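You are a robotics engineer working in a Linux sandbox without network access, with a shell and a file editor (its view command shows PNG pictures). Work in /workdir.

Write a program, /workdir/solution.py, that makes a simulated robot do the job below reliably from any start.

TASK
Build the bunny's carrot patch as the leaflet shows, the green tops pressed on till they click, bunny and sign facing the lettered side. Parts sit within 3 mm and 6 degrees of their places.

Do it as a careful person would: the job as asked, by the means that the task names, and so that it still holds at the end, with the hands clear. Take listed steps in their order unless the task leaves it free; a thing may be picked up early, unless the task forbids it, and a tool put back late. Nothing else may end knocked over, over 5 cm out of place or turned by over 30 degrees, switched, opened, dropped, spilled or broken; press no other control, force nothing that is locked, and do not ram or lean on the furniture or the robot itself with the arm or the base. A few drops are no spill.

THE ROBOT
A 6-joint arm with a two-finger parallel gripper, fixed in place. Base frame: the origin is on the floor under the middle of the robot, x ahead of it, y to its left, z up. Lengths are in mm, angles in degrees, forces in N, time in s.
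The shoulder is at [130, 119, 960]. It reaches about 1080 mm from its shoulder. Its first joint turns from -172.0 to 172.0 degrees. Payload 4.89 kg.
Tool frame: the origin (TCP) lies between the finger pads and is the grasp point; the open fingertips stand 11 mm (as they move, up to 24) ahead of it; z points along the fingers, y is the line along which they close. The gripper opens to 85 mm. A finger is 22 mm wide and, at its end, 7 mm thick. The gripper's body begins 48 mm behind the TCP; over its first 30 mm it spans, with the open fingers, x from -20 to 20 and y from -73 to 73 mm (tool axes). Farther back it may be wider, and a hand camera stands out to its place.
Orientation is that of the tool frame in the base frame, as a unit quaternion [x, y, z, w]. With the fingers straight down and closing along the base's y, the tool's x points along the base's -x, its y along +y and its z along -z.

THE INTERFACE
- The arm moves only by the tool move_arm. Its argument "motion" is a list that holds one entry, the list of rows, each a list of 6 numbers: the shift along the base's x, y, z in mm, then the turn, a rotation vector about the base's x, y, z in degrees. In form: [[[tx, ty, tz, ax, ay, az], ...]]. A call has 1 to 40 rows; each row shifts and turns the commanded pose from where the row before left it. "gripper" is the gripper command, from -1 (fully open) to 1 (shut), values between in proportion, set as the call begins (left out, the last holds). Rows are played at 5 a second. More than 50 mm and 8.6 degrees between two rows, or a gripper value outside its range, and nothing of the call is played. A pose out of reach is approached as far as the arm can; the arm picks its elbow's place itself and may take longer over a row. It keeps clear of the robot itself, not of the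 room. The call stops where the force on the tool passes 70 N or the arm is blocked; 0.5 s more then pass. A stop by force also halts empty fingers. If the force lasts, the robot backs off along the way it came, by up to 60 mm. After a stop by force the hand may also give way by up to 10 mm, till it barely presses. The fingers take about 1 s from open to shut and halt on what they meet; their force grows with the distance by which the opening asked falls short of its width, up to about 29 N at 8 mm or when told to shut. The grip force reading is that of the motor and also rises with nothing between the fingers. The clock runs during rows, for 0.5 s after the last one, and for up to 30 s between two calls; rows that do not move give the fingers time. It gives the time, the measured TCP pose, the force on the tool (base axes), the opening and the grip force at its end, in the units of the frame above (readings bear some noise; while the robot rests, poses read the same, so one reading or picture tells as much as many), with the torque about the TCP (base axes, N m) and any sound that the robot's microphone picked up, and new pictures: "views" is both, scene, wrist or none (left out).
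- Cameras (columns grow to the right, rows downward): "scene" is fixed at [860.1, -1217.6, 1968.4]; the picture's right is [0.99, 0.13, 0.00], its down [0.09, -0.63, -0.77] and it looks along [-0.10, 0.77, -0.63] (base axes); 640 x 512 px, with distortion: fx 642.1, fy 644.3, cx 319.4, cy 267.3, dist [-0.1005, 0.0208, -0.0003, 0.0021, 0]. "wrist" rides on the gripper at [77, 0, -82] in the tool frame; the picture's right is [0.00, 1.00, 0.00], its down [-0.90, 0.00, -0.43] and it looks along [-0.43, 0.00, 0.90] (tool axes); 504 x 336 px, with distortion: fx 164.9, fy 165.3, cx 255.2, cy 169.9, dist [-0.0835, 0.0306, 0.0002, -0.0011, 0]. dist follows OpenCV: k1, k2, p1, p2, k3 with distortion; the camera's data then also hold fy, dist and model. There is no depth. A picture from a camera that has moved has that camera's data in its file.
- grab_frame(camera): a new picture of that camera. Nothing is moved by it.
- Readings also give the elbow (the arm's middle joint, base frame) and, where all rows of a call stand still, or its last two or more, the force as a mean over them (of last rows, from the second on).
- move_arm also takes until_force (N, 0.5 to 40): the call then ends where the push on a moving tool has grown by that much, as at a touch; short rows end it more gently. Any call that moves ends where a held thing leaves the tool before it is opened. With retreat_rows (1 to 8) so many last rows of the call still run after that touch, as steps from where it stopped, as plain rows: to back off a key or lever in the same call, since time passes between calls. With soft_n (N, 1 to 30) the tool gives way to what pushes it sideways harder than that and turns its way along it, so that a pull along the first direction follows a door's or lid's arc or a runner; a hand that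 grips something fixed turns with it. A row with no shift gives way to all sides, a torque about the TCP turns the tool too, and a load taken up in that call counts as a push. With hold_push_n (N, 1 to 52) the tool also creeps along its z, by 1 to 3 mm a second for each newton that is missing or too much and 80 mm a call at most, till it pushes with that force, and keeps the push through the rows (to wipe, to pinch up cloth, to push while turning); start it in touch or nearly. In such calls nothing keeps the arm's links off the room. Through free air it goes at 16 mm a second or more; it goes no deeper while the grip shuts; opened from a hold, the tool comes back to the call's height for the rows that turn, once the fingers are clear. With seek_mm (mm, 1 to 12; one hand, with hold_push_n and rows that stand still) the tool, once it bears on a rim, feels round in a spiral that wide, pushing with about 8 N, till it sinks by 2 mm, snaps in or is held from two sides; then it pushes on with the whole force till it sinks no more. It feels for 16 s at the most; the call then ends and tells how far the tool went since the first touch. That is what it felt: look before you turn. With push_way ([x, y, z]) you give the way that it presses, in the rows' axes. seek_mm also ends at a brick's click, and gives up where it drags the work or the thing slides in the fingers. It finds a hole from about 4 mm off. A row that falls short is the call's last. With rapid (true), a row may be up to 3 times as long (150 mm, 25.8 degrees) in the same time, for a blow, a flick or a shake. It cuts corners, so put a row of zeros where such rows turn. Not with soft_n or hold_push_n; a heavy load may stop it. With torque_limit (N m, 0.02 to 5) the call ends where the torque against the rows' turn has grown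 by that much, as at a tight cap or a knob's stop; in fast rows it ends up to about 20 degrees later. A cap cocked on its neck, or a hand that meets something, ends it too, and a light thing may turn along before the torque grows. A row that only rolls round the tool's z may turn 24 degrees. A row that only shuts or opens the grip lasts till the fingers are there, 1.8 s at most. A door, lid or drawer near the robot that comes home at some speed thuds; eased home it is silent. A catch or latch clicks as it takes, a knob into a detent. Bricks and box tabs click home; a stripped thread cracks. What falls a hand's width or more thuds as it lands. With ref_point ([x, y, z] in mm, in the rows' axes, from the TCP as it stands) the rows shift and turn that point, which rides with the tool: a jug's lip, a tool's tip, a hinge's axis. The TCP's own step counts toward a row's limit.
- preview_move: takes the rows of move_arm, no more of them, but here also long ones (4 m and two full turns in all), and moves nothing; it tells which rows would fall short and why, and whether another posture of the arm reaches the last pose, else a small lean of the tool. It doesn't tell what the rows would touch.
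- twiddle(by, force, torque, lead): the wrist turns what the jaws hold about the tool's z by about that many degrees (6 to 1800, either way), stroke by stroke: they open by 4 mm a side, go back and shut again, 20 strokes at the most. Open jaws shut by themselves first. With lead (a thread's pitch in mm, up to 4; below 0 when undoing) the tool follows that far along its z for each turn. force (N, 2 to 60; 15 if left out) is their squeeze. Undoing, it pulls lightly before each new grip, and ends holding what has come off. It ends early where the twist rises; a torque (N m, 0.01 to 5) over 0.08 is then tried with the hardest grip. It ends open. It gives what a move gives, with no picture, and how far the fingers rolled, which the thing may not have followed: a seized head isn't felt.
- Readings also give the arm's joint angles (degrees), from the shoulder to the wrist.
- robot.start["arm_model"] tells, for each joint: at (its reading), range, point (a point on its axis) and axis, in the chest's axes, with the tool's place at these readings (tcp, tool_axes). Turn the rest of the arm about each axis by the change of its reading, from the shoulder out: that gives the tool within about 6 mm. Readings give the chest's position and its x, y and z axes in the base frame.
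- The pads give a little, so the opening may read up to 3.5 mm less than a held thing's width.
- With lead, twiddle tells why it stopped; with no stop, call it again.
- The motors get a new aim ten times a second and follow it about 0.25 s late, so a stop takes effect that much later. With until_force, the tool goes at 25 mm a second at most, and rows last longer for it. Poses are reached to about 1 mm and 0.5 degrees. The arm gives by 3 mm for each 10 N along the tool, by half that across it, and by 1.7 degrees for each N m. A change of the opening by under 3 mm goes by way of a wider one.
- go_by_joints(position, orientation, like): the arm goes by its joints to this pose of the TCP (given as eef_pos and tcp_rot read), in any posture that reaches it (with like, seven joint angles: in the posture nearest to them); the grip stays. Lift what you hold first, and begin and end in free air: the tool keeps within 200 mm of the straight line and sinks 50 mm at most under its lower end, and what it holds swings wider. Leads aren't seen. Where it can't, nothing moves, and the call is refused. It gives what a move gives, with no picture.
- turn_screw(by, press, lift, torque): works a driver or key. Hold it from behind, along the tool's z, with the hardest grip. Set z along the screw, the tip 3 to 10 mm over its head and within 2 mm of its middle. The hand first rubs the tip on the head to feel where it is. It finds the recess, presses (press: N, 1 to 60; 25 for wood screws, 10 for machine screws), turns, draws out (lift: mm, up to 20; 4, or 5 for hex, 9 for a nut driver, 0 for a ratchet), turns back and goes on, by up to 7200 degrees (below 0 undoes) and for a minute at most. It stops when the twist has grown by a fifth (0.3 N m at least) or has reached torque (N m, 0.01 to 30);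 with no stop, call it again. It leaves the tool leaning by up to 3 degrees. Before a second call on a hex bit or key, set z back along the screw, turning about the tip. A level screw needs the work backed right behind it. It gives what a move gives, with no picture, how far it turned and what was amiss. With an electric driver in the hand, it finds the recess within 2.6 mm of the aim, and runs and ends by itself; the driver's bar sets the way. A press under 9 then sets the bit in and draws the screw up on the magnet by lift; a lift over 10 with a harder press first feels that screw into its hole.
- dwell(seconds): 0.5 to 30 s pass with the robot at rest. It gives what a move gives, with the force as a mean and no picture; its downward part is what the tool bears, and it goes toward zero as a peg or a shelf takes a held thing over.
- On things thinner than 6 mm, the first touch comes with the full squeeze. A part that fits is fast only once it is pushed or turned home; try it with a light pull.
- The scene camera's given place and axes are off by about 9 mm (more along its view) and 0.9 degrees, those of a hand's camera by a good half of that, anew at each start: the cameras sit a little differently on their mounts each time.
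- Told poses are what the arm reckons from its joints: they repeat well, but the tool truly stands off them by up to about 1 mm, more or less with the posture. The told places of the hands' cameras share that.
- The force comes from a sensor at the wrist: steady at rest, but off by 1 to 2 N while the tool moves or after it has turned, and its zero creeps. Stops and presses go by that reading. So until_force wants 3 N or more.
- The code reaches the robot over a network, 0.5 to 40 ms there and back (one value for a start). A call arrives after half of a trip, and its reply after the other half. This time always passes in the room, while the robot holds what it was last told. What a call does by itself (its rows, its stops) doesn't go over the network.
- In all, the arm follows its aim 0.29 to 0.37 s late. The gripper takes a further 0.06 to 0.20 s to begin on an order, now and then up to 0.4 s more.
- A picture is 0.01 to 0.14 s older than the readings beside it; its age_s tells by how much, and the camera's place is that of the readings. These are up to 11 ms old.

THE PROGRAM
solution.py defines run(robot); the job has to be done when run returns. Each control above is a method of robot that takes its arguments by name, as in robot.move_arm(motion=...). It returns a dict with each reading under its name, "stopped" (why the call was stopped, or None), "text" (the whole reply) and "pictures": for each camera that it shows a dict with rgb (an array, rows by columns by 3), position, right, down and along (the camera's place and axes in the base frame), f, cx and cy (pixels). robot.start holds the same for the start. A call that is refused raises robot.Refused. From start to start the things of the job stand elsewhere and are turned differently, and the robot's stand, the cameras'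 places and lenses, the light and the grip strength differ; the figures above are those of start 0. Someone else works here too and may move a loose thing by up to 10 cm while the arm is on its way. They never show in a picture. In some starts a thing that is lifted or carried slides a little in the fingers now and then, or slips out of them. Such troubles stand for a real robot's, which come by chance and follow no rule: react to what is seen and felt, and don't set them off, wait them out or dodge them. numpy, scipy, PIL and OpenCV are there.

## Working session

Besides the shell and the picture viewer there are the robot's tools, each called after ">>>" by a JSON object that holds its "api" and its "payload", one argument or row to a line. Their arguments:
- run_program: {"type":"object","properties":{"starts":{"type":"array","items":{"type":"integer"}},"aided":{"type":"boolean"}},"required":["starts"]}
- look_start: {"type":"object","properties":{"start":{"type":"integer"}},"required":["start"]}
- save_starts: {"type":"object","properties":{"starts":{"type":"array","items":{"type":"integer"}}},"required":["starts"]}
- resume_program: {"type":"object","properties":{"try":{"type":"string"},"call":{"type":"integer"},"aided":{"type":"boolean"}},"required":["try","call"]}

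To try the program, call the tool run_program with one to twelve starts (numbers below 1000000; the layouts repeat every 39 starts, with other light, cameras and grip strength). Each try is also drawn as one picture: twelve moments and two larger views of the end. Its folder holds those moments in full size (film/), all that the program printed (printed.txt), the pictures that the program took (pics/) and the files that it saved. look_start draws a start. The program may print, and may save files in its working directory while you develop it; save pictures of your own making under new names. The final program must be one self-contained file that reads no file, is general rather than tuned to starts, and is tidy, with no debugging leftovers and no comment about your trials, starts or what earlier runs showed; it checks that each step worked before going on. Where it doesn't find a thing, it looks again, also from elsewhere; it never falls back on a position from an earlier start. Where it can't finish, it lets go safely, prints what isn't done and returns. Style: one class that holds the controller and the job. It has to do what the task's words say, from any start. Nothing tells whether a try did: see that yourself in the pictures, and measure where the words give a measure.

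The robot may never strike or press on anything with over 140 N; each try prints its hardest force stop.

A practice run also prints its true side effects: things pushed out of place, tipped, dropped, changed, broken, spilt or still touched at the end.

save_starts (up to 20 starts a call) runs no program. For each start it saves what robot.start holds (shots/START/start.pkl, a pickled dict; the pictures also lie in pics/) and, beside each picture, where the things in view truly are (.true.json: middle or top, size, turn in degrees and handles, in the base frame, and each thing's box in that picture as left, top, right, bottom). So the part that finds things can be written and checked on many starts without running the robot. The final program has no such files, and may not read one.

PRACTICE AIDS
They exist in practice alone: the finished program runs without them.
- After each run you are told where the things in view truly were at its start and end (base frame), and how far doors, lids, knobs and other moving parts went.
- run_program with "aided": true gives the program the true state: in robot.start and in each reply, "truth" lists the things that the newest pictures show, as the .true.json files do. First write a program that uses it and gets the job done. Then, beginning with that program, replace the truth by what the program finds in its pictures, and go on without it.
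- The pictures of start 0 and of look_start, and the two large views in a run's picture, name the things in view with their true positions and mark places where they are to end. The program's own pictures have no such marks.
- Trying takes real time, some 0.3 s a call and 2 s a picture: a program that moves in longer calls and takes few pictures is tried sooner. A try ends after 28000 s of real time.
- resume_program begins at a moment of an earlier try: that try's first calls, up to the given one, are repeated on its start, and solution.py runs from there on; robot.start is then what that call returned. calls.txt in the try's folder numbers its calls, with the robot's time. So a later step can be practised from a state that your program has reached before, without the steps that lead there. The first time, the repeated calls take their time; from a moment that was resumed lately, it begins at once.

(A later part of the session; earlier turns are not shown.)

```bash
cd /workdir; ls -la src tmp tmp/tails; wc -l src/*.py
```

```text
src:
total 84
drwxr-xr-x 2 agent agent  4096 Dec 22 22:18 .
drwxr-xr-x 9 agent agent  4096 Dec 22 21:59 ..
-rw-r--r-- 1 agent agent  2011 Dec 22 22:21 00_head.py
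-rw-r--r-- 1 agent agent   893 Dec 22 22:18 05_init.py
-rw-r--r-- 1 agent agent  5720 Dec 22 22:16 10_geom.py
-rw-r--r-- 1 agent agent  8779 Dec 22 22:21 20_shapes.py
-rw-r--r-- 1 agent agent 12436 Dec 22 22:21 30_fit.py
-rw-r--r-- 1 agent agent  6532 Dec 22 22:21 35_search.py
-rw-r--r-- 1 agent agent 10663 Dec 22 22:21 40_arm.py
-rw-r--r-- 1 agent agent 10193 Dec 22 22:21 50_survey.py

tmp:
total 20392
drwxr-xr-x 3 agent agent    4096 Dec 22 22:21 .
drwxr-xr-x 9 agent agent    4096 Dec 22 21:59 ..
-rw-r--r-- 1 agent agent 1109629 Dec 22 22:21 a.png
-rw-r--r-- 1 agent agent 2712289 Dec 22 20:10 b.png
-rw-r--r-- 1 agent agent    2097 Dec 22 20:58 base.py
-rw-r--r-- 1 agent agent   57227 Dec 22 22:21 built.py
-rw-r--r-- 1 agent agent     176 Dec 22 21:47 cal6.npy
-rw-r--r-- 1 agent agent    2763 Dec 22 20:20 cam.py
-rw-r--r-- 1 agent agent    2842 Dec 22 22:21 dev.py
-rw-r--r-- 1 agent agent    1171 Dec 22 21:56 lay.py
-rw-r--r-- 1 agent agent     225 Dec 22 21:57 m.py
-rw-r--r-- 1 agent agent 5496929 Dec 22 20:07 m0.png
-rw-r--r-- 1 agent agent 5661738 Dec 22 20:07 m1.png
-rw-r--r-- 1 agent agent 5704563 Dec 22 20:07 m2.png
-rwxr-xr-x 1 agent agent     204 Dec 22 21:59 mk.sh
-rw-r--r-- 1 agent agent     330 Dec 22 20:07 mont.py
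-rw-r--r-- 1 agent agent     256 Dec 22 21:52 mount18.npy
-rw-r--r-- 1 agent agent     256 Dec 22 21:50 mount2.npy
-rw-r--r-- 1 agent agent     256 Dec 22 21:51 mount5.npy
-rw-r--r-- 1 agent agent     814 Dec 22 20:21 t1.py
-rw-r--r-- 1 agent agent     886 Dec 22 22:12 t10.py
-rw-r--r-- 1 agent agent    1736 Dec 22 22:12 t11.py
-rw-r--r-- 1 agent agent     977 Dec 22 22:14 t12.py
-rw-r--r-- 1 agent agent    1012 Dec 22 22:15 t13.py
-rw-r--r-- 1 agent agent     822 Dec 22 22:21 t14.py
-rw-r--r-- 1 agent agent    1489 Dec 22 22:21 t15.py
-rw-r--r-- 1 agent agent    1041 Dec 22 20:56 t2.py
-rw-r--r-- 1 agent agent     670 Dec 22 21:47 t3.py
-rw-r--r-- 1 agent agent    1059 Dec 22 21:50 t4.py
-rw-r--r-- 1 agent agent     691 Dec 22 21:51 t5.py
-rw-r--r-- 1 agent agent    3115 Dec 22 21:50 t6.py
-rw-r--r-- 1 agent agent     983 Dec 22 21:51 t7.py
-rw-r--r-- 1 agent agent    5372 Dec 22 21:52 t8.py
-rw-r--r-- 1 agent agent     333 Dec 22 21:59 t9.py
drwxr-xr-x 2 agent agent    4096 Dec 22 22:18 tails
-rw-r--r-- 1 agent agent     385 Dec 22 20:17 truth.py

tmp/tails:
total 16
drwxr-xr-x 2 agent agent 4096 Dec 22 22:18 .
drwxr-xr-x 3 agent agent 4096 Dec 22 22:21 ..
-rw-r--r-- 1 agent agent 3150 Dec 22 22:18 dbg.py
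-rw-r--r-- 1 agent agent 3416 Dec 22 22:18 survey.py
   50 src/00_head.py
   21 src/05_init.py
  126 src/10_geom.py
  122 src/20_shapes.py
  221 src/30_fit.py
  107 src/35_search.py
  205 src/40_arm.py
  179 src/50_survey.py
 1031 total
```

```bash
cd /workdir; cat src/00_head.py src/05_init.py src/10_geom.py src/20_shapes.py
```

```text
"""Builds the bunny's carrot patch in the order of the leaflet.

Lengths are in mm and angles in degrees. Each part has its origin in the middle of its foot, z up,
x along its width and its front towards -y. Poses are 4 x 4 matrices.
"""
import cv2
import numpy as np
from scipy.optimize import least_squares
from scipy.spatial import ConvexHull
from scipy.spatial.transform import Rotation

TABLE = 740.0
BED_TOP, POST_TOP, RACK_TOP, TRAY_TOP, HOLDER_FLOOR = 30.0, 86.0, 20.0, 24.0, 6.0
CARROT_HOLES = ((-50.0, -24.0), (0.0, -24.0), (50.0, -24.0))
SIGN_HOLE, BUNNY_HOLE = (-42.0, 26.0), (42.0, 26.0)
RACK_SLOTS = ((-75.0, 122), (-25.0, 122), (25.0, 190), (75.0, 190))
TRAY_PEGS = ((-62.0, -70.0), (0.0, -70.0), (62.0, -70.0))
TRAY_SIGN = (-45.0, 70.0)
LEAFLET_FACE = np.array([[1, 0, 0, 0], [0, 0.892, 0.452, -96.5], [0, -0.452, 0.892, 0], [0, 0, 0, 1]])
LIGHT, DARK, PLAIN = (1, 1, 1), (-1, -1, -1), (0, 0, 0)

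# Log of red and of blue over green, against the table's: middle and spread; then the range of log brightness.
COLOURS = {'table': (0.0, 0.0, 0.045, 0.045, -1.3, 0.6), 'walnut': (0.31, -0.05, 0.08, 0.08, -1.4, -0.35),
           'pine': (0.26, -0.15, 0.05, 0.06, -0.6, 0.6), 'beige': (0.19, -0.055, 0.045, 0.05, -1.1, 0.4),
           'white': (0.11, 0.075, 0.05, 0.05, -0.9, 0.9), 'orange': (0.75, -0.75, 0.22, 0.35, -1.6, 0.4),
           'yellow': (0.25, -0.95, 0.12, 0.3, -1.2, 0.5), 'leaf': (-0.32, -0.62, 0.2, 0.28, -1.8, 0.0)}

SHOULDER = np.array([60.0, 0.0, 960.0])
UPPER_ARM, FOREARM, OFFSET, WRIST, HAND, LINK_RADIUS = 425.0, 392.25, 134.0, 100.0, 242.0, 52.0
SPARE_REACH, ROLL_LIMIT = 5.0, 168.0
ROW_SHIFT, ROW_TURN = 42.0, 8.0
MOUNT_SPREAD = np.array([6.0, 6.0, 6.0, 0.5, 0.5, 0.5])
ABOVE_PARTS = 160.0
DOWN = np.diag([-1.0, 1.0, -1.0, 1.0])


class Record:
    """A bundle of named values."""

    def __init__(self, **values):
        self.__dict__.update(values)


class Trouble(Exception):
    """A step did not work."""


class CarrotPatch:
    """The controller and the job."""

    def __init__(self, robot):
        self.robot = robot
        self.reply = robot.start
        self.random = np.random.default_rng(0)
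        self.finger_cache = {}
        self.shapes = self.build_shapes()
        self.things = []
        self.held = None
        self.table = TABLE
        self.green = None
        self.bed = self.leaflet = self.rack = self.tray = None
        self.overview = []
        tool, eye = np.eye(4), np.eye(4)
        data = robot.start['pictures']['wrist']
        tool[:3, :3] = Rotation.from_matrix(np.array(robot.start['arm_model']['tool_axes']).T).as_matrix()
        tool[:3, 3] = robot.start['eef_pos']
        eye[:3, :3] = Rotation.from_matrix(np.array([data['right'], data['down'], data['along']]).T).as_matrix()
        eye[:3, 3] = data['position']
        self.told_mount = np.linalg.inv(tool) @ eye
        self.mount = self.told_mount.copy()

    # ------------------------------------------------------------------ poses and solids

    @staticmethod
    def pose(x=0.0, y=0.0, z=0.0, yaw=0.0):
        c, s = np.cos(np.radians(yaw)), np.sin(np.radians(yaw))
        return np.array([[c, -s, 0, x], [s, c, 0, y], [0, 0, 1, z], [0, 0, 0, 1.0]])

    @staticmethod
    def twist(shift=(0, 0, 0), turn=(0, 0, 0)):
        T = np.eye(4)
        T[:3, :3] = Rotation.from_rotvec(np.array(turn, float), degrees=True).as_matrix()
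        T[:3, 3] = shift
        return T

    @staticmethod
    def untwist(T):
        return np.r_[T[:3, 3], Rotation.from_matrix(T[:3, :3]).as_rotvec(degrees=True)]

    @staticmethod
    def apply(T, points):
        return np.asarray(points, float) @ T[:3, :3].T + T[:3, 3]

    @staticmethod
    def yaw_of(T):
        return float(np.degrees(np.arctan2(T[1, 0], T[0, 0])))

    @staticmethod
    def tilt_of(T):
        return float(np.degrees(np.arccos(min(1.0, abs(T[2, 2]))))) if T[2, 2] > 0 else 90.0

    @staticmethod
    def wrap(angle):
        return (angle + 180.0) % 360.0 - 180.0

    def box(self, x0, x1, y0, y1, z0, z1):
        return self.grid((x0, x1), (y0, y1), (z0, z1))

    @staticmethod
    def grid(xs, ys, zs):
        return np.array([[x, y, z] for x in xs for y in ys for z in zs], float)

    @staticmethod
    def slab(outline, thickness):
        return np.array([[x, y, z] for x, z in outline for y in (-thickness / 2, thickness / 2)], float)

    @staticmethod
    def oval(x, z, rx, rz, lean=0.0, count=24):
        a, b = np.linspace(0, 2 * np.pi, count, endpoint=False), np.radians(lean)
        u, v = rx * np.cos(a), rz * np.sin(a)
        return np.c_[x + u * np.cos(b) + v * np.sin(b), z - u * np.sin(b) + v * np.cos(b)]

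    @staticmethod
    def lathe(profile, count=32):
        turns = np.linspace(0, 2 * np.pi, count, endpoint=False)
        return np.array([[r * np.cos(a), r * np.sin(a), z] for r, z in profile for a in turns])

    @staticmethod
    def solid(points):
        """A convex body: its corners, bounding planes and bounding sphere."""
        hull = ConvexHull(points)
        corners = hull.points[hull.vertices]
        middle = (corners.min(0) + corners.max(0)) / 2
        outline = hull.points
        if len(corners) <= 16:
            outline = np.vstack([corners + part * (corner - corners) for corner in corners for part in (0, 0.25, 0.5)])
        return Record(hull=hull, corners=corners, outline=outline, planes=np.unique(hull.equations.round(6), axis=0),
                      middle=middle, radius=np.linalg.norm(corners - middle, axis=1).max())

    def shape(self, bodies, marks=(), step=2.5, tint=PLAIN):
        """A union of convex bodies, with points along its edges and along flat marks on it.

        An edge row holds point, tangent, the normals of its two faces, and the colour direction in
        which the inner side differs from the outer one. A mark is (closed outline, normal, tint).
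        """
        solids = [self.solid(points) for points in bodies]
        rows = []

        def along(a, b, first, second, colour, is_mark):
            length = np.linalg.norm(b - a)
            count = max(1, int(round(length / step)))
            for part in (np.arange(count) + 0.5) / count:
                rows.append(np.r_[a + part * (b - a), (b - a) / length, first, second, colour,
                                  length / count / step, is_mark])

        for body in solids:
            hull = body.hull
            for face, corners in enumerate(hull.simplices):
                for k, other in enumerate(hull.neighbors[face]):
                    first, second = hull.equations[face, :3], hull.equations[other, :3]
                    if other > face and first @ second < 0.99999:
                        along(*hull.points[np.delete(corners, k)], first, second, tint, 0)
        edges = np.array(rows)
        first, second = edges[:, 6:9], edges[:, 9:12]
        buried = np.zeros(len(edges), bool)
        for a, b in ((first, second), (second, first)):
            probe = edges[:, :3] + 0.2 * a - 0.05 * b
            for body in solids:
                buried |= (probe @ body.planes[:, :3].T + body.planes[:, 3]).max(1) < 0
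        rows = list(edges[~buried])
        for outline, normal, colour in marks:
            outline, normal = np.array(outline, float), np.array(normal, float)
            for a, b in zip(outline, np.roll(outline, -1, 0)):
                out = np.cross(b - a, normal)
                out *= np.sign(out @ (a - outline.mean(0))) / np.linalg.norm(out)
                along(a, b, normal, out, colour, 1)
        corners = np.vstack([body.corners for body in solids])
        return Record(solids=solids, edges=np.array(rows), low=corners.min(0), high=corners.max(0))

    def hidden(self, eye, points, solids):
        """Which of the points are screened from the eye by these solids (all in one frame)."""
        rays = points - eye
        lengths = np.linalg.norm(rays, axis=1)
        rays = rays / lengths[:, None]
        result = np.zeros(len(points), bool)
        for body in solids:
            to = body.middle - eye
            near = np.flatnonzero(~result & (to @ to - np.clip(rays @ to, 0, None) ** 2 < body.radius ** 2))
            if len(near):
                rate = rays[near] @ body.planes[:, :3].T
                gap = -(body.planes[:, :3] @ eye + body.planes[:, 3] + 0.03)
                reach = gap / np.where(np.abs(rate) < 1e-9, 1e-9, rate)
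                enter = np.where(rate < -1e-9, reach, 0.0).max(1)
                leave = np.minimum(np.where(rate > -1e-9, reach, 1e9).min(1), lengths[near] - 0.05)
                result[near] = enter < leave
        return result

    # ------------------------------------------------------------------ the kit and the hand

    def build_shapes(self):
        def ring(x, y, z, radius):
            return [(u, v, z) for u, v in self.oval(x, y, radius, radius, count=20)], (0, 0, 1), DARK

        def frame(x, y, z, length, width):
            corners = ((-1, -1), (1, -1), (1, 1), (-1, 1))
            return [(x + a * length / 2, y + b * width / 2, z) for a, b in corners], (0, 0, 1), DARK

        bodies = [self.box(-113, 113, -79, 79, 0, BED_TOP)]
        for a in (-1, 1):
            for b in (-1, 1):
                for x0, x1, y0, y1 in ((96.1, 109.8, 62.1, 75.8), (90.1, 96.1, 69.8, 75.8),
                                       (103.8, 109.8, 56.1, 62.1), (90.1, 96.1, 56.1, 62.1)):
                    bodies.append(self.box(a * x0, a * x1, b * y0, b * y1, BED_TOP, POST_TOP))
        marks = [ring(x, y, BED_TOP, 9.4) for x, y in CARROT_HOLES]
        marks += [frame(*SIGN_HOLE, BED_TOP, 15.6, 9.6), frame(*BUNNY_HOLE, BED_TOP, 29.6, 15.6)]
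        shapes = {'bed': self.shape(bodies, marks)}
        shapes['rack'] = self.shape([self.box(-107.5, 107.5, -95, 95, 0, RACK_TOP)], step=4)
        marks = [ring(x, 0, TRAY_TOP, 9.4) for x, _ in TRAY_PEGS] + [frame(45, 70, TRAY_TOP, 29.6, 15.6)]
        shapes['tray'] = self.shape([self.box(-95, 95, -105, 105, 0, TRAY_TOP)], marks, 3)
        for kind, length, count in (('long fence', 190, 10), ('short fence', 122, 7)):
            bodies = [self.box(6 - length / 2, length / 2 - 6, -1.9, 1.9, z, z + 8) for z in (9.1, 29.5)]
            for x in np.linspace(-0.5, 0.5, count) * (length - 12.9):
                picket = ((-6.45, 0), (6.45, 0), (6.45, 45.4), (0, 52.2), (-6.45, 45.4))
                bodies.append(self.slab([(x + u, z) for u, z in picket], 5.7))
            shapes[kind] = self.shape(bodies, step=2)
        shapes['sign'] = self.shape([self.box(-7, 7, -4, 4, 0, 101), self.box(-29, 29, -4, 4, 100, 130)], step=2)
        bodies = [self.box(-13.8, 13.8, -7, 7, 0, 40), self.slab(self.oval(0, 50, 22.5, 25.6), 14),
                  self.slab(self.oval(0, 84.3, 16.8, 15.2), 14)]
        bodies += [self.slab(self.oval(9.5 * side, 112.2, 5.9, 19.1, 10.2 * side), 13) for side in (-1, 1)]
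        shapes['bunny'] = self.shape(bodies, step=2)
        bodies = [self.lathe(((7.9, 0), (8.6, 22))),
                  self.lathe(((8.6, 22), (10.2, 32), (11.6, 42), (12.6, 52), (13.2, 61), (13, 67), (9.2, 73))),
                  self.lathe(((3, 72), (3, 79.5), (1.7, 82)), 16)]
        shapes['carrot'] = self.shape(bodies, step=1.5)
        leaf = self.lathe(((2.6, 0), (3.3, 11), (3.0, 22), (0.6, 31.5)), 10)
        bodies = [self.apply(self.pose(yaw=yaw) @ self.twist((1.9, 0, 17), (0, 17.6, 0)), leaf)
                  for yaw in range(0, 360, 72)]
        shapes['top'] = self.shape([self.lathe(((7.5, 0), (7.5, 19.7)))] + bodies, step=1.5)
        plan = self.apply(LEAFLET_FACE, ((53, 0, 15), (149, 0, 15), (149, 0, 85), (53, 0, 85)))
        shapes['leaflet'] = self.shape([self.apply(LEAFLET_FACE, self.box(-210, 210, 0.1, 1, 0, 297))],
                                       [(plan, -LEAFLET_FACE[:3, 1], DARK)], 6)
        self.add_blocks(shapes)
        self.add_probes(shapes)
        return shapes

    def add_blocks(self, shapes):
        """Rough bodies to keep clear of: frame, half sizes and the radius of the upright edges."""
        def block(half_x, half_y, low, high, x=0.0, y=0.0, corner=0.0, frame=np.eye(4)):
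            return frame @ self.pose(x, y, (low + high) / 2), np.array([half_x, half_y, (high - low) / 2]), corner

        for shape in shapes.values():
            shape.blocks = [block(shape.high[0], shape.high[1], 0, shape.high[2])]
        shapes['bed'].blocks = [block(113, 79, 0, BED_TOP)] + [block(10, 10, 0, POST_TOP, x, y)
                                                               for x in (-100, 100) for y in (-66, 66)]
        shapes['sign'].blocks = [block(7, 4, 0, 100), block(29, 4, 100, 130)]
        shapes['bunny'].blocks = [block(22.5, 7, 0, 72), block(17, 7, 72, 131)]
        shapes['carrot'].blocks = [block(0, 0, 0, 73, corner=13.3), block(0, 0, 73, 82, corner=3)]
        shapes['top'].blocks = [block(0, 0, 0, 47, corner=11.5)]
        shapes['leaflet'].blocks = [block(212, 20, 0, 299, y=19, frame=LEAFLET_FACE), block(212, 97, 0, 12),
                                    block(212, 35, 0, 267, y=65), block(1500, 200, 0, 1500, y=300)]

    def add_probes(self, shapes):
        """Points that show a colour (weight above 0) or lie beside it (below 0), for the coarse search."""
        def border(half_x, half_y, z):
            parts = (-0.85, -0.3, 0.3, 0.85)
            return np.vstack([self.grid(np.multiply(parts, half_x), (-half_y, half_y), (z,)),
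                              self.grid((-half_x, half_x), np.multiply(parts, half_y), (z,))])

        for kind, colour in (('bed', 'walnut'), ('rack', 'pine'), ('tray', 'pine')):
            x, y, z = np.minimum(shapes[kind].high, (200, 200, BED_TOP))
            shapes[kind].probes = [(colour, 1.0, np.vstack([[(0, 0, z)], border(x - 9, y - 9, z)])),
                                   (colour, -0.5, border(x + 12, y + 12, z)), ('table', 0.5, border(x + 14, y + 14, 0))]
        shapes['bed'].probes.append(('white', 0.3, self.grid((-103, 103), (-69, 69), (POST_TOP - 8,))))
        for kind in ('long fence', 'short fence'):
            x = shapes[kind].high[0]
            shapes[kind].probes = [('white', 1.0, self.grid(np.array([0, -0.9, -0.45, 0.45, 0.9]) * x, (0,), (33, 13))),
                                   ('white', -0.5, np.vstack([self.grid((-x - 14, x + 14), (0,), (33, 13)),
                                                              self.grid((-0.6 * x, 0.6 * x), (0,), (-12, 64))]))]
        shapes['sign'].probes = [('yellow', 1.0, self.grid((0, -22, 22), (0,), (108, 122))),
                                 ('pine', 0.4, self.grid((0,), (0,), (25, 50, 75))),
                                 ('yellow', -0.5, self.grid((-38, 0, 38), (0,), (90, 140)))]
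        inner = [(0, 0, 50), (0, 0, 8), (0, 0, 25), (-15, 0, 50), (15, 0, 50), (0, 0, 70), (-9, 0, 85), (9, 0, 85),
                 (-10, 0, 114), (10, 0, 114)]
        outer = np.vstack([self.grid((-32, 32), (0,), (20, 55, 100)), self.grid((0,), (-20, 20), (20, 55, 100))])
        shapes['bunny'].probes = [('beige', 1.0, np.array(inner, float)), ('beige', -0.4, outer)]
        shapes['carrot'].probes = [('orange', 1.0, self.grid((0,), (0,), (50, 8, 22, 36, 66))),
                                   ('orange', -0.4, self.lathe(((22, 25), (26, 60)), 6))]
        shapes['top'].probes = [('leaf', 1.0, self.grid((0,), (0,), (18, 5, 28))),
                                ('leaf', -0.4, self.lathe(((20, 15),), 6))]
        paper = np.vstack([self.grid((-180, -25, 25, 180), (0,), (25, 65)), self.grid((-185, -85, 15, 120), (0,), (105, 245))])
        drawings = np.vstack([self.grid((-152, -51, 51, 152), (0,), (132, 213)),
                              self.grid((-120, -85, 75, 125), (0,), (45,))])
        ground = np.vstack([self.grid((-195, -100, 0, 100, 195), (-112,), (0,)), self.grid((-228, 228), (-85,), (0,))])
        plan = self.grid((101, 72, 130), (0,), (45, 32))
        shapes['leaflet'].probes = [(colour, share, self.apply(LEAFLET_FACE, points)) for colour, share, points in
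                                    (('walnut', 0.7, plan), ('white', 1.0, paper), ('white', -1.0, drawings))]
        shapes['leaflet'].probes.append(('table', 0.7, ground))

    @staticmethod
    def finger_tip(width):
        """How far the fingertips stand ahead of the TCP at this opening."""
        return 24 - 57 + np.sqrt(57 ** 2 - (width / 2 - 5.5) ** 2)

    def finger_solids(self, width):
        """The fingers, their links and the palm as the hand camera sees them, in the tool frame."""
        width = round(width)
        if width not in self.finger_cache:
            y, tip = width / 2, self.finger_tip(width)
            parts = ((11.5, ((y, tip), (y + 8, tip), (y + 15, tip - 12), (y + 15, tip - 38), (y, tip - 38))),
                     (19.5, ((y + 1, tip - 43), (y + 8, tip - 37), (y + 16, tip - 43), (22, -85), (6, -85))),
                     (14, ((y + 8, tip - 40), (y + 24, tip - 48), (y + 31, tip - 55), (73, -85), (60, -100),
                           (20, -85))))
            bodies = [self.box(-19, 19, -20, 20, -80, -49), self.lathe([(38, -72 - 4 * k) for k in range(16)], 24)]
            for side in (-1, 1):
                for half, outline in parts:
                    bodies.append([(x, side * u, z) for u, z in outline for x in (-half, half)])
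            self.finger_cache[width] = [self.solid(np.array(body, float)) for body in bodies]
        return self.finger_cache[width]
```

```bash
cd /workdir; cat src/30_fit.py src/35_search.py
```

```text
    # ------------------------------------------------------------------ pictures

    def make_view(self, reply, camera='wrist'):
        """A picture with its lens, the pose of the tool or camera, and its colour gradients."""
        data = reply['pictures'][camera]
        told = np.eye(4)
        u, _, v = np.linalg.svd(np.array([data['right'], data['down'], data['along']], float).T)
        told[:3, :3], told[:3, 3] = u @ v, data['position']
        rgb = np.asarray(data['rgb'], np.float32)[..., :3]
        view = Record(rgb=rgb, told=told, on_hand=camera == 'wrist', width=reply.get('width', self.reply['width']),
                      focal=np.array([data['f'], data.get('fy', data['f'])]),
                      centre=np.array([data['cx'], data['cy']]), dist=np.array(data.get('dist', np.zeros(5)), float))
        view.tool = told @ np.linalg.inv(self.told_mount) if view.on_hand else None
        view.linear = cv2.GaussianBlur((rgb / 255) ** 2, (0, 0), 0.6)
        view.log = np.log(cv2.GaussianBlur(rgb, (0, 0), 0.8) + 12)
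        view.colours = {}
        return view

    def eye(self, view):
        return view.tool @ self.mount if view.on_hand else view.told

    def project(self, view, points):
        """Pixels of points in the base frame; what the lens can't see lands far outside."""
        eye = self.eye(view)
        q = (points - eye[:3, 3]) @ eye[:3, :3]
        depth = np.maximum(q[..., 2], 1e-3)
        x, y = np.clip(q[..., 0] / depth, -4, 4), np.clip(q[..., 1] / depth, -4, 4)
        k1, k2, p1, p2, k3 = view.dist
        r = x * x + y * y
        gain = 1 + r * (k1 + r * (k2 + r * k3))
        uv = np.stack([x * gain + 2 * p1 * x * y + p2 * (r + 2 * x * x),
                       y * gain + p1 * (r + 2 * y * y) + 2 * p2 * x * y], -1) * view.focal + view.centre
        limit = 1.5 * np.sum((np.array(view.rgb.shape[1::-1]) / 2 / view.focal) ** 2)
        uv[(q[..., 2] < 5) | (r > limit)] = -1000.0
        return uv

    @staticmethod
    def sample(image, uv, method=cv2.INTER_LINEAR):
        flat = np.asarray(uv, np.float32).reshape(-1, 2)
        count = len(flat)
        grid = np.zeros((count // 1024 + 1, 1024, 2), np.float32)
        grid.reshape(-1, 2)[:count] = flat
        values = cv2.remap(image, grid, None, method, borderMode=cv2.BORDER_REPLICATE)
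        return values.reshape((-1,) + image.shape[2:])[:count].reshape(np.shape(uv)[:-1] + image.shape[2:])

    @staticmethod
    def inside(view, uv, margin=3):
        rows, columns = view.rgb.shape[:2]
        return (uv[..., 0] > margin) & (uv[..., 0] < columns - 1 - margin) & \
            (uv[..., 1] > margin) & (uv[..., 1] < rows - 1 - margin)

    def pose_in(self, view, thing):
        return view.tool @ thing.in_hand if thing.in_hand is not None else thing.pose

    def in_sight(self, view, points, skip=()):
        """Which points lie in the picture, screened neither by the hand nor by a known thing."""
        seen = self.inside(view, self.project(view, points))
        eye = self.eye(view)[:3, 3]
        screens = [(self.pose_in(view, thing), self.shapes[thing.kind].solids) for thing in self.things
                   if thing not in skip]
        if view.on_hand:
            screens.append((view.tool, self.finger_solids(view.width)))
        for pose, solids in screens:
            if seen.any():
                back = np.linalg.inv(pose)
                seen[seen] = ~self.hidden(self.apply(back, eye), self.apply(back, points[seen]), solids)
        return seen

    def visible_edges(self, view, thing):
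        """The thing's edge rows that show in the picture, with the outward side in columns 9 to 11."""
        shape, pose = self.shapes[thing.kind], self.pose_in(view, thing)
        eye = self.apply(np.linalg.inv(pose), self.eye(view)[:3, 3])
        edges = shape.edges
        sight = eye - edges[:, :3]
        sight /= np.linalg.norm(sight, axis=1)[:, None]
        first, second = np.sum(edges[:, 6:9] * sight, 1), np.sum(edges[:, 9:12] * sight, 1)
        mark = edges[:, 16] > 0
        outline = ~mark & (first * second < 0)
        sharp = np.sum(edges[:, 6:9] * edges[:, 9:12], 1) < 0.6
        crease = ~mark & sharp & (np.minimum(first, second) > 0.15)
        end_on = np.abs(np.sum(edges[:, 3:6] * sight, 1)) > 0.97
        keep = (outline | crease | (mark & (first > 0.2))) & ~end_on
        edges, crease, mark = edges[keep], crease[keep], mark[keep]
        edges[~mark, 9:12] += edges[~mark, 6:9]
        edges[crease, 12:15] = 0
        edges[crease, 15] *= 0.5
        edges = edges[~self.hidden(eye, edges[:, :3], shape.solids)]
        return edges[self.in_sight(view, self.apply(pose, edges[:, :3]), [thing])]

    def edge_geometry(self, view, thing, edges):
        """For edge rows: points, pixels, outward normals, pixel motion per mm, and weights."""
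        pose = self.pose_in(view, thing)
        points = self.apply(pose, edges[:, :3])
        uv = self.project(view, points)
        rate = np.stack([self.project(view, points + 0.1 * axis) - uv for axis in np.eye(3)], -1) / 0.1
        tangent = np.einsum('nij,nj->ni', rate, edges[:, 3:6] @ pose[:3, :3].T)
        size = np.linalg.norm(tangent, axis=1) + 1e-9
        normal = np.c_[tangent[:, 1], -tangent[:, 0]] / size[:, None]
        outward = np.einsum('nij,nj->ni', rate, edges[:, 9:12] @ pose[:3, :3].T)
        normal *= np.where(np.sum(normal * outward, 1) < 0, -1, 1)[:, None]
        return points, uv, normal, rate, edges[:, 15] * np.minimum(size, 1.5)

    @staticmethod
    def edge_strength(step, tint):
        """From 0 to 1: how much a step of log colour, inner less outer, looks like this edge."""
        size = np.linalg.norm(step, axis=-1)
        agree = np.sum(step * tint, -1) >= 0
        return size ** 2 / (size ** 2 + 0.12 ** 2) * np.where(agree, 1.0, 0.1)

    def find_edges(self, view, uv, normal, tint, reach):
        """Along each normal: the offset in pixels of the likeliest edge, and its strength."""
        offsets = np.arange(-np.ceil(reach) - 1.5, np.ceil(reach) + 1.6, 0.5)
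        line = uv[:, None] + offsets[None, :, None] * normal[:, None]
        side = 0.7 * np.c_[-normal[:, 1], normal[:, 0]][:, None]
        profile = (self.sample(view.linear, line + side, cv2.INTER_CUBIC) +
                   self.sample(view.linear, line - side, cv2.INTER_CUBIC)).clip(0) / 2
        size = np.linalg.norm(profile[:, :-2] - profile[:, 2:], axis=2)
        log = np.log(255 * np.sqrt(profile) + 12)
        step = 2 * (log[:, 1:-3] - log[:, 3:-1])
        strength, contrast = self.edge_strength(step, tint[:, None]), np.linalg.norm(step, axis=2)
        before, here, after = size[:, :-2], size[:, 1:-1], size[:, 2:]
        peak = (here >= before) & (here > after)
        where = offsets[2:-2] + 0.25 * (before - after) / np.minimum(before - 2 * here + after, -1e-9) * peak
        merit = peak * strength * np.sqrt(contrast)
        best = np.argmax(merit * np.exp(-0.5 * (where / (0.6 * reach)) ** 2), 1)
        index = np.arange(len(uv))
        return where[index, best], (peak * strength)[index, best]

    @staticmethod
    def twist_rate(points, frame):
        """How points move per mm and degree of a shift and turn in a frame's own axes."""
        axes = frame[:3, :3].T
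        turn = np.radians(np.cross(axes[None], (points - frame[:3, 3])[:, None]))
        return np.concatenate([np.broadcast_to(axes, turn.shape), turn], 1).transpose(0, 2, 1)

    def nudge(self, thing, change, pivot):
        """Moves the thing's estimate by a shift and turn about a frame that rides on it."""
        motion = pivot @ self.twist(change[:3], change[3:]) @ np.linalg.inv(pivot)
        if thing.in_hand is not None:
            thing.in_hand = thing.in_hand @ motion
        else:
            self.shift(thing, thing.pose @ motion)

    def shift(self, thing, pose):
        """Sets a thing's estimate; what stands in it goes along."""
        for rider in self.riders(thing):
            self.shift(rider, pose @ np.linalg.inv(thing.pose) @ rider.pose)
        thing.pose = pose

    def riders(self, thing):
        return [other for other in self.things if other.holder is thing]

    def align(self, views, thing, spread, pivot=np.eye(4), tries=1500):
        """Coarse search round the estimate for the pose whose edges meet those of the pictures."""
        spread = np.array(spread, float)
        for scale in (1.0, 0.35):
            changes = self.random.uniform(-1, 1, (tries, 6)) * spread * scale
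            changes[0] = 0
            score = np.zeros(tries)
            for view in views:
                edges = self.visible_edges(view, thing)
                if not len(edges):
                    continue
                share = max(1, len(edges) * len(views) // 500)
                edges = edges[::share]
                points, uv, normal, rate, weight = self.edge_geometry(view, thing, edges)
                motion = rate @ self.twist_rate(points, self.pose_in(view, thing) @ pivot)
                moved = uv + np.einsum('nij,hj->hni', motion, changes)
                span = 1.0 + scale
                step = self.sample(view.log, moved - span * normal) - self.sample(view.log, moved + span * normal)
                score += share * self.edge_strength(step / span, edges[:, 12:15]) @ weight
            score *= 1 - 0.02 * np.sum((changes / np.maximum(spread, 1e-6)) ** 2, 1)
            self.nudge(thing, changes[np.argmax(score)], pivot)

    def refine(self, views, thing, spread, pivot=np.eye(4), mount_spread=None, reaches=(3, 2, 1.5, 1.2, 1.2)):
        """Least squares on edges for a thing's pose and, if asked, the hand camera's mount.

        The spreads are the expected errors of the estimates. Gives the share of the edges that were
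        met, the amount of edge in sight and the remaining uncertainty of the pose.
        """
        jitter = [0.3, 0.3, 0.3, 0.03, 0.03, 0.03] if len(views) > 1 and thing.in_hand is None else np.zeros(6)
        prior = np.r_[spread, np.zeros(6) if mount_spread is None else mount_spread, np.tile(jitter, len(views))]
        prior = 1 / np.maximum(prior, 1e-4) ** 2
        total, sighted = np.zeros(len(prior)), []
        met, amount, normal_matrix = 0.0, 0.0, np.diag(prior)
        for count, reach in enumerate(reaches):
            if count in (0, 2):
                sighted = [self.visible_edges(view, thing) for view in views]
            rows, misses, weights, amount = [], [], [], 0.0
            for k, (view, edges) in enumerate(zip(views, sighted)):
                if not len(edges):
                    continue
                points, uv, normal, rate, weight = self.edge_geometry(view, thing, edges)
                across = np.einsum('ni,nij->nj', normal, rate)[:, None]
                row = np.zeros((len(uv), len(prior)))
                row[:, :6] = (across @ self.twist_rate(points, self.pose_in(view, thing) @ pivot))[:, 0]
                camera = -(across @ self.twist_rate(points, self.eye(view)))[:, 0]
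                row[:, 6:12] = camera * view.on_hand
                own = slice(12 + 6 * k, 18 + 6 * k)
                row[:, own] = camera
                uv = uv + (camera @ total[own])[:, None] * normal
                miss, strength = self.find_edges(view, uv, normal, edges[:, 12:15], reach)
                rows.append(row)
                misses.append(miss)
                weights.append(weight * strength)
                amount += weight.sum()
            if not rows:
                return Record(support=0.0, amount=0.0, error=np.array(spread, float))
            rows, misses, weights = np.vstack(rows), np.concatenate(misses), np.concatenate(weights)
            change = np.zeros(len(prior))
            for _ in range(6):
                trust = weights / (1 + ((misses - rows @ change) / (0.3 * reach)) ** 2) ** 2 / 0.6 ** 2
                normal_matrix = rows.T @ (rows * trust[:, None]) + np.diag(prior)
                change = np.linalg.solve(normal_matrix, rows.T @ (trust * misses) - prior * total)
            met = weights[np.abs(misses - rows @ change) < 0.7].sum()
            total += change
            self.nudge(thing, change[:6] * (np.array(spread) > 0), pivot)
            if mount_spread is not None:
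                self.mount = self.mount @ self.twist(change[6:9], change[9:12])
        return Record(support=met / amount, amount=amount, error=np.sqrt(np.diag(np.linalg.inv(normal_matrix)))[:6])

    # ------------------------------------------------------------------ finding things by their colours

    @staticmethod
    def hues(view):
        log = np.log(cv2.GaussianBlur(view.rgb, (0, 0), 0.9) + 4)
        return np.stack([log[..., 0] - log[..., 1], log[..., 2] - log[..., 1], log[..., 1]], -1)

    def learn_green(self, views):
        """Takes the table's green, the commonest greenish colour, as the measure for all colours."""
        hues = np.concatenate([self.hues(view)[::2, ::2].reshape(-1, 3) for view in views])
        weight = np.clip(-hues[:, 0] - hues[:, 1] - 0.12, 0, 0.12) * (hues[:, 2] > np.log(55))
        counts, reds, blues = np.histogram2d(hues[:, 0], hues[:, 1], 100, ((-0.6, 0.4), (-0.6, 0.4)), weights=weight)
        red, blue = np.unravel_index(np.argmax(cv2.GaussianBlur(counts, (0, 0), 1.5)), counts.shape)
        near = np.hypot(hues[:, 0] - reds[red] - 0.005, hues[:, 1] - blues[blue] - 0.005) < 0.035
        self.green = np.median(hues[near & (weight > 0)], 0)

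    def colour_map(self, view, name):
        if name not in view.colours:
            red, blue, red_spread, blue_spread, dark, light = COLOURS[name]
            hues = self.hues(view) - self.green
            distance = ((hues[..., 0] - red) / red_spread) ** 2 + ((hues[..., 1] - blue) / blue_spread) ** 2
            lit = np.clip(np.minimum(hues[..., 2] - dark, light - hues[..., 2]) / 0.15 + 0.5, 0, 1)
            view.colours[name] = (lit / (1 + (distance / 2.5) ** 2)).astype(np.float32)
        return view.colours[name]

    def open_area(self, view, screens):
        """A mask of the picture that is 0 on the hand and on the given things."""
        mask = np.ones(view.rgb.shape[:2], np.uint8)
        bodies = [(self.pose_in(view, thing), self.shapes[thing.kind].solids) for thing in screens]
        if view.on_hand:
            bodies.append((view.tool, self.finger_solids(view.width)))
        for pose, solids in bodies:
            for body in solids:
                uv = self.project(view, self.apply(pose, body.outline))
                uv = uv[uv[:, 0] > -999].round().astype(np.int32)
                if len(uv) > 2:
                    cv2.fillConvexPoly(mask, cv2.convexHull(uv), 0)
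        mask[[0, -1]] = mask[:, [0, -1]] = 0
        return cv2.erode(mask, np.ones((3, 3), np.uint8)).astype(np.float32)

    def colour_score(self, views, masks, probes, poses):
        """For each pose: how well the probes meet their colours, 1 at best."""
        score = np.zeros(len(poses))
        for colour, share, local in probes:
            points = np.einsum('nij,kj->nki', poses[:, :3, :3], local) + poses[:, None, :3, 3]
            met, amount = np.full(len(poses), 0.15 * (share < 0)), np.full(len(poses), 0.15)
            for view, mask in zip(views, masks):
                uv = self.project(view, points)
                distance = np.linalg.norm(poses[:, :3, 3] - self.eye(view)[:3, 3], axis=1)
                weight = self.sample(mask, uv) * np.minimum(450 / distance, 1)[:, None] ** 2 / len(local)
                met += np.sum(weight * self.sample(self.colour_map(view, colour), uv), 1)
                amount += weight.sum(1)
            score += abs(share) * np.log(0.05 + 0.95 * (met / amount if share > 0 else 1 - met / amount))
        return np.exp(score / sum(abs(share) for _, share, _ in probes))

    def scatter(self, pose, spread, count, pivot):
        """Random poses round this one; the spread is along the base's axes, about the pivot point."""
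        changes = self.random.normal(size=(count, 6)) * spread
        changes[0] = 0
        turns, middle = Rotation.from_rotvec(changes[:, 3:], degrees=True).as_matrix(), self.apply(pose, pivot)
        poses = np.tile(pose, (count, 1, 1))
        poses[:, :3, :3] = turns @ pose[:3, :3]
        poses[:, :3, 3] = turns @ (pose[:3, 3] - middle) + middle + changes[:, :3]
        return poses

    def candidates(self, views, thing, centre, radius, stances, yaws, count, screens, loose=0.0):
        """The likeliest poses of a thing within a circle, by colour: a list of (score, pose).

        A stance is the thing's pose at the origin; loose (0 or 1) lets height and lean vary too.
        """
        shape, back = self.shapes[thing.kind], np.linalg.inv(thing.pose)
        probes = list(shape.probes)
        for rider in self.riders(thing):
            probes += [(colour, 0.15 * share, self.apply(back @ rider.pose, local))
                       for colour, share, local in self.shapes[rider.kind].probes]
        masks = [self.open_area(view, screens) for view in views]
        step = float(np.clip(shape.high[0] / 8, 6, 14))
        offsets = np.arange(-radius, radius + 1, step)
        cells = np.stack(np.meshgrid(offsets, offsets, [0.0]), -1).reshape(-1, 3)
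        cells = cells[np.hypot(cells[:, 0], cells[:, 1]) <= radius] + np.r_[centre[:2], 0]
        colour, _, local = probes[0]
        trials = []
        for stance in stances:
            core = np.tile(self.pose(z=self.apply(stance, local[0])[2]), (len(cells), 1, 1))
            core[:, :3, 3] += cells
            seen = self.colour_score(views, masks, [(colour, 1.0, self.lathe(((step / 2, 0),), 3))], core)
            likely = cells[np.argsort(-seen)[:min(np.sum(seen > 0.2), 2500)]]
            for yaw in yaws:
                poses = np.tile(self.pose(yaw=yaw) @ stance, (len(likely), 1, 1))
                poses[:, :2, 3] += likely[:, :2] - self.apply(self.pose(yaw=yaw) @ stance, local[0])[:2]
                trials.append(poses)
        trials = np.concatenate(trials)
        scores = self.colour_score(views, masks, probes, trials) if len(trials) else np.zeros(0)
        spread = np.array([step / 2, step / 2, 5 * loose, 10 * loose, 10 * loose, 6.0 * (len(yaws) > 1)])
        found = []
        while len(found) < count and len(scores) and scores.max() > 0.25:
            pose = first = trials[np.argmax(scores)]
            for scale in (1.0, 1.0, 0.5, 0.3):
                poses = self.scatter(pose, scale * spread, 200, local[0])
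                fine = self.colour_score(views, masks, probes, poses)
                pose = poses[np.argmax(fine)]
            found.append((fine.max(), pose))
            apart = np.linalg.norm(trials[:, :3, 3] - first[:3, 3], axis=1) > 5 * step
            turned = np.einsum('nij,ij->n', trials[:, :3, :3], first[:3, :3]) < 1 + 2 * np.cos(np.radians(40))
            trials, scores = trials[apart | turned], scores[apart | turned]
        return sorted(found, key=lambda entry: -entry[0])
```

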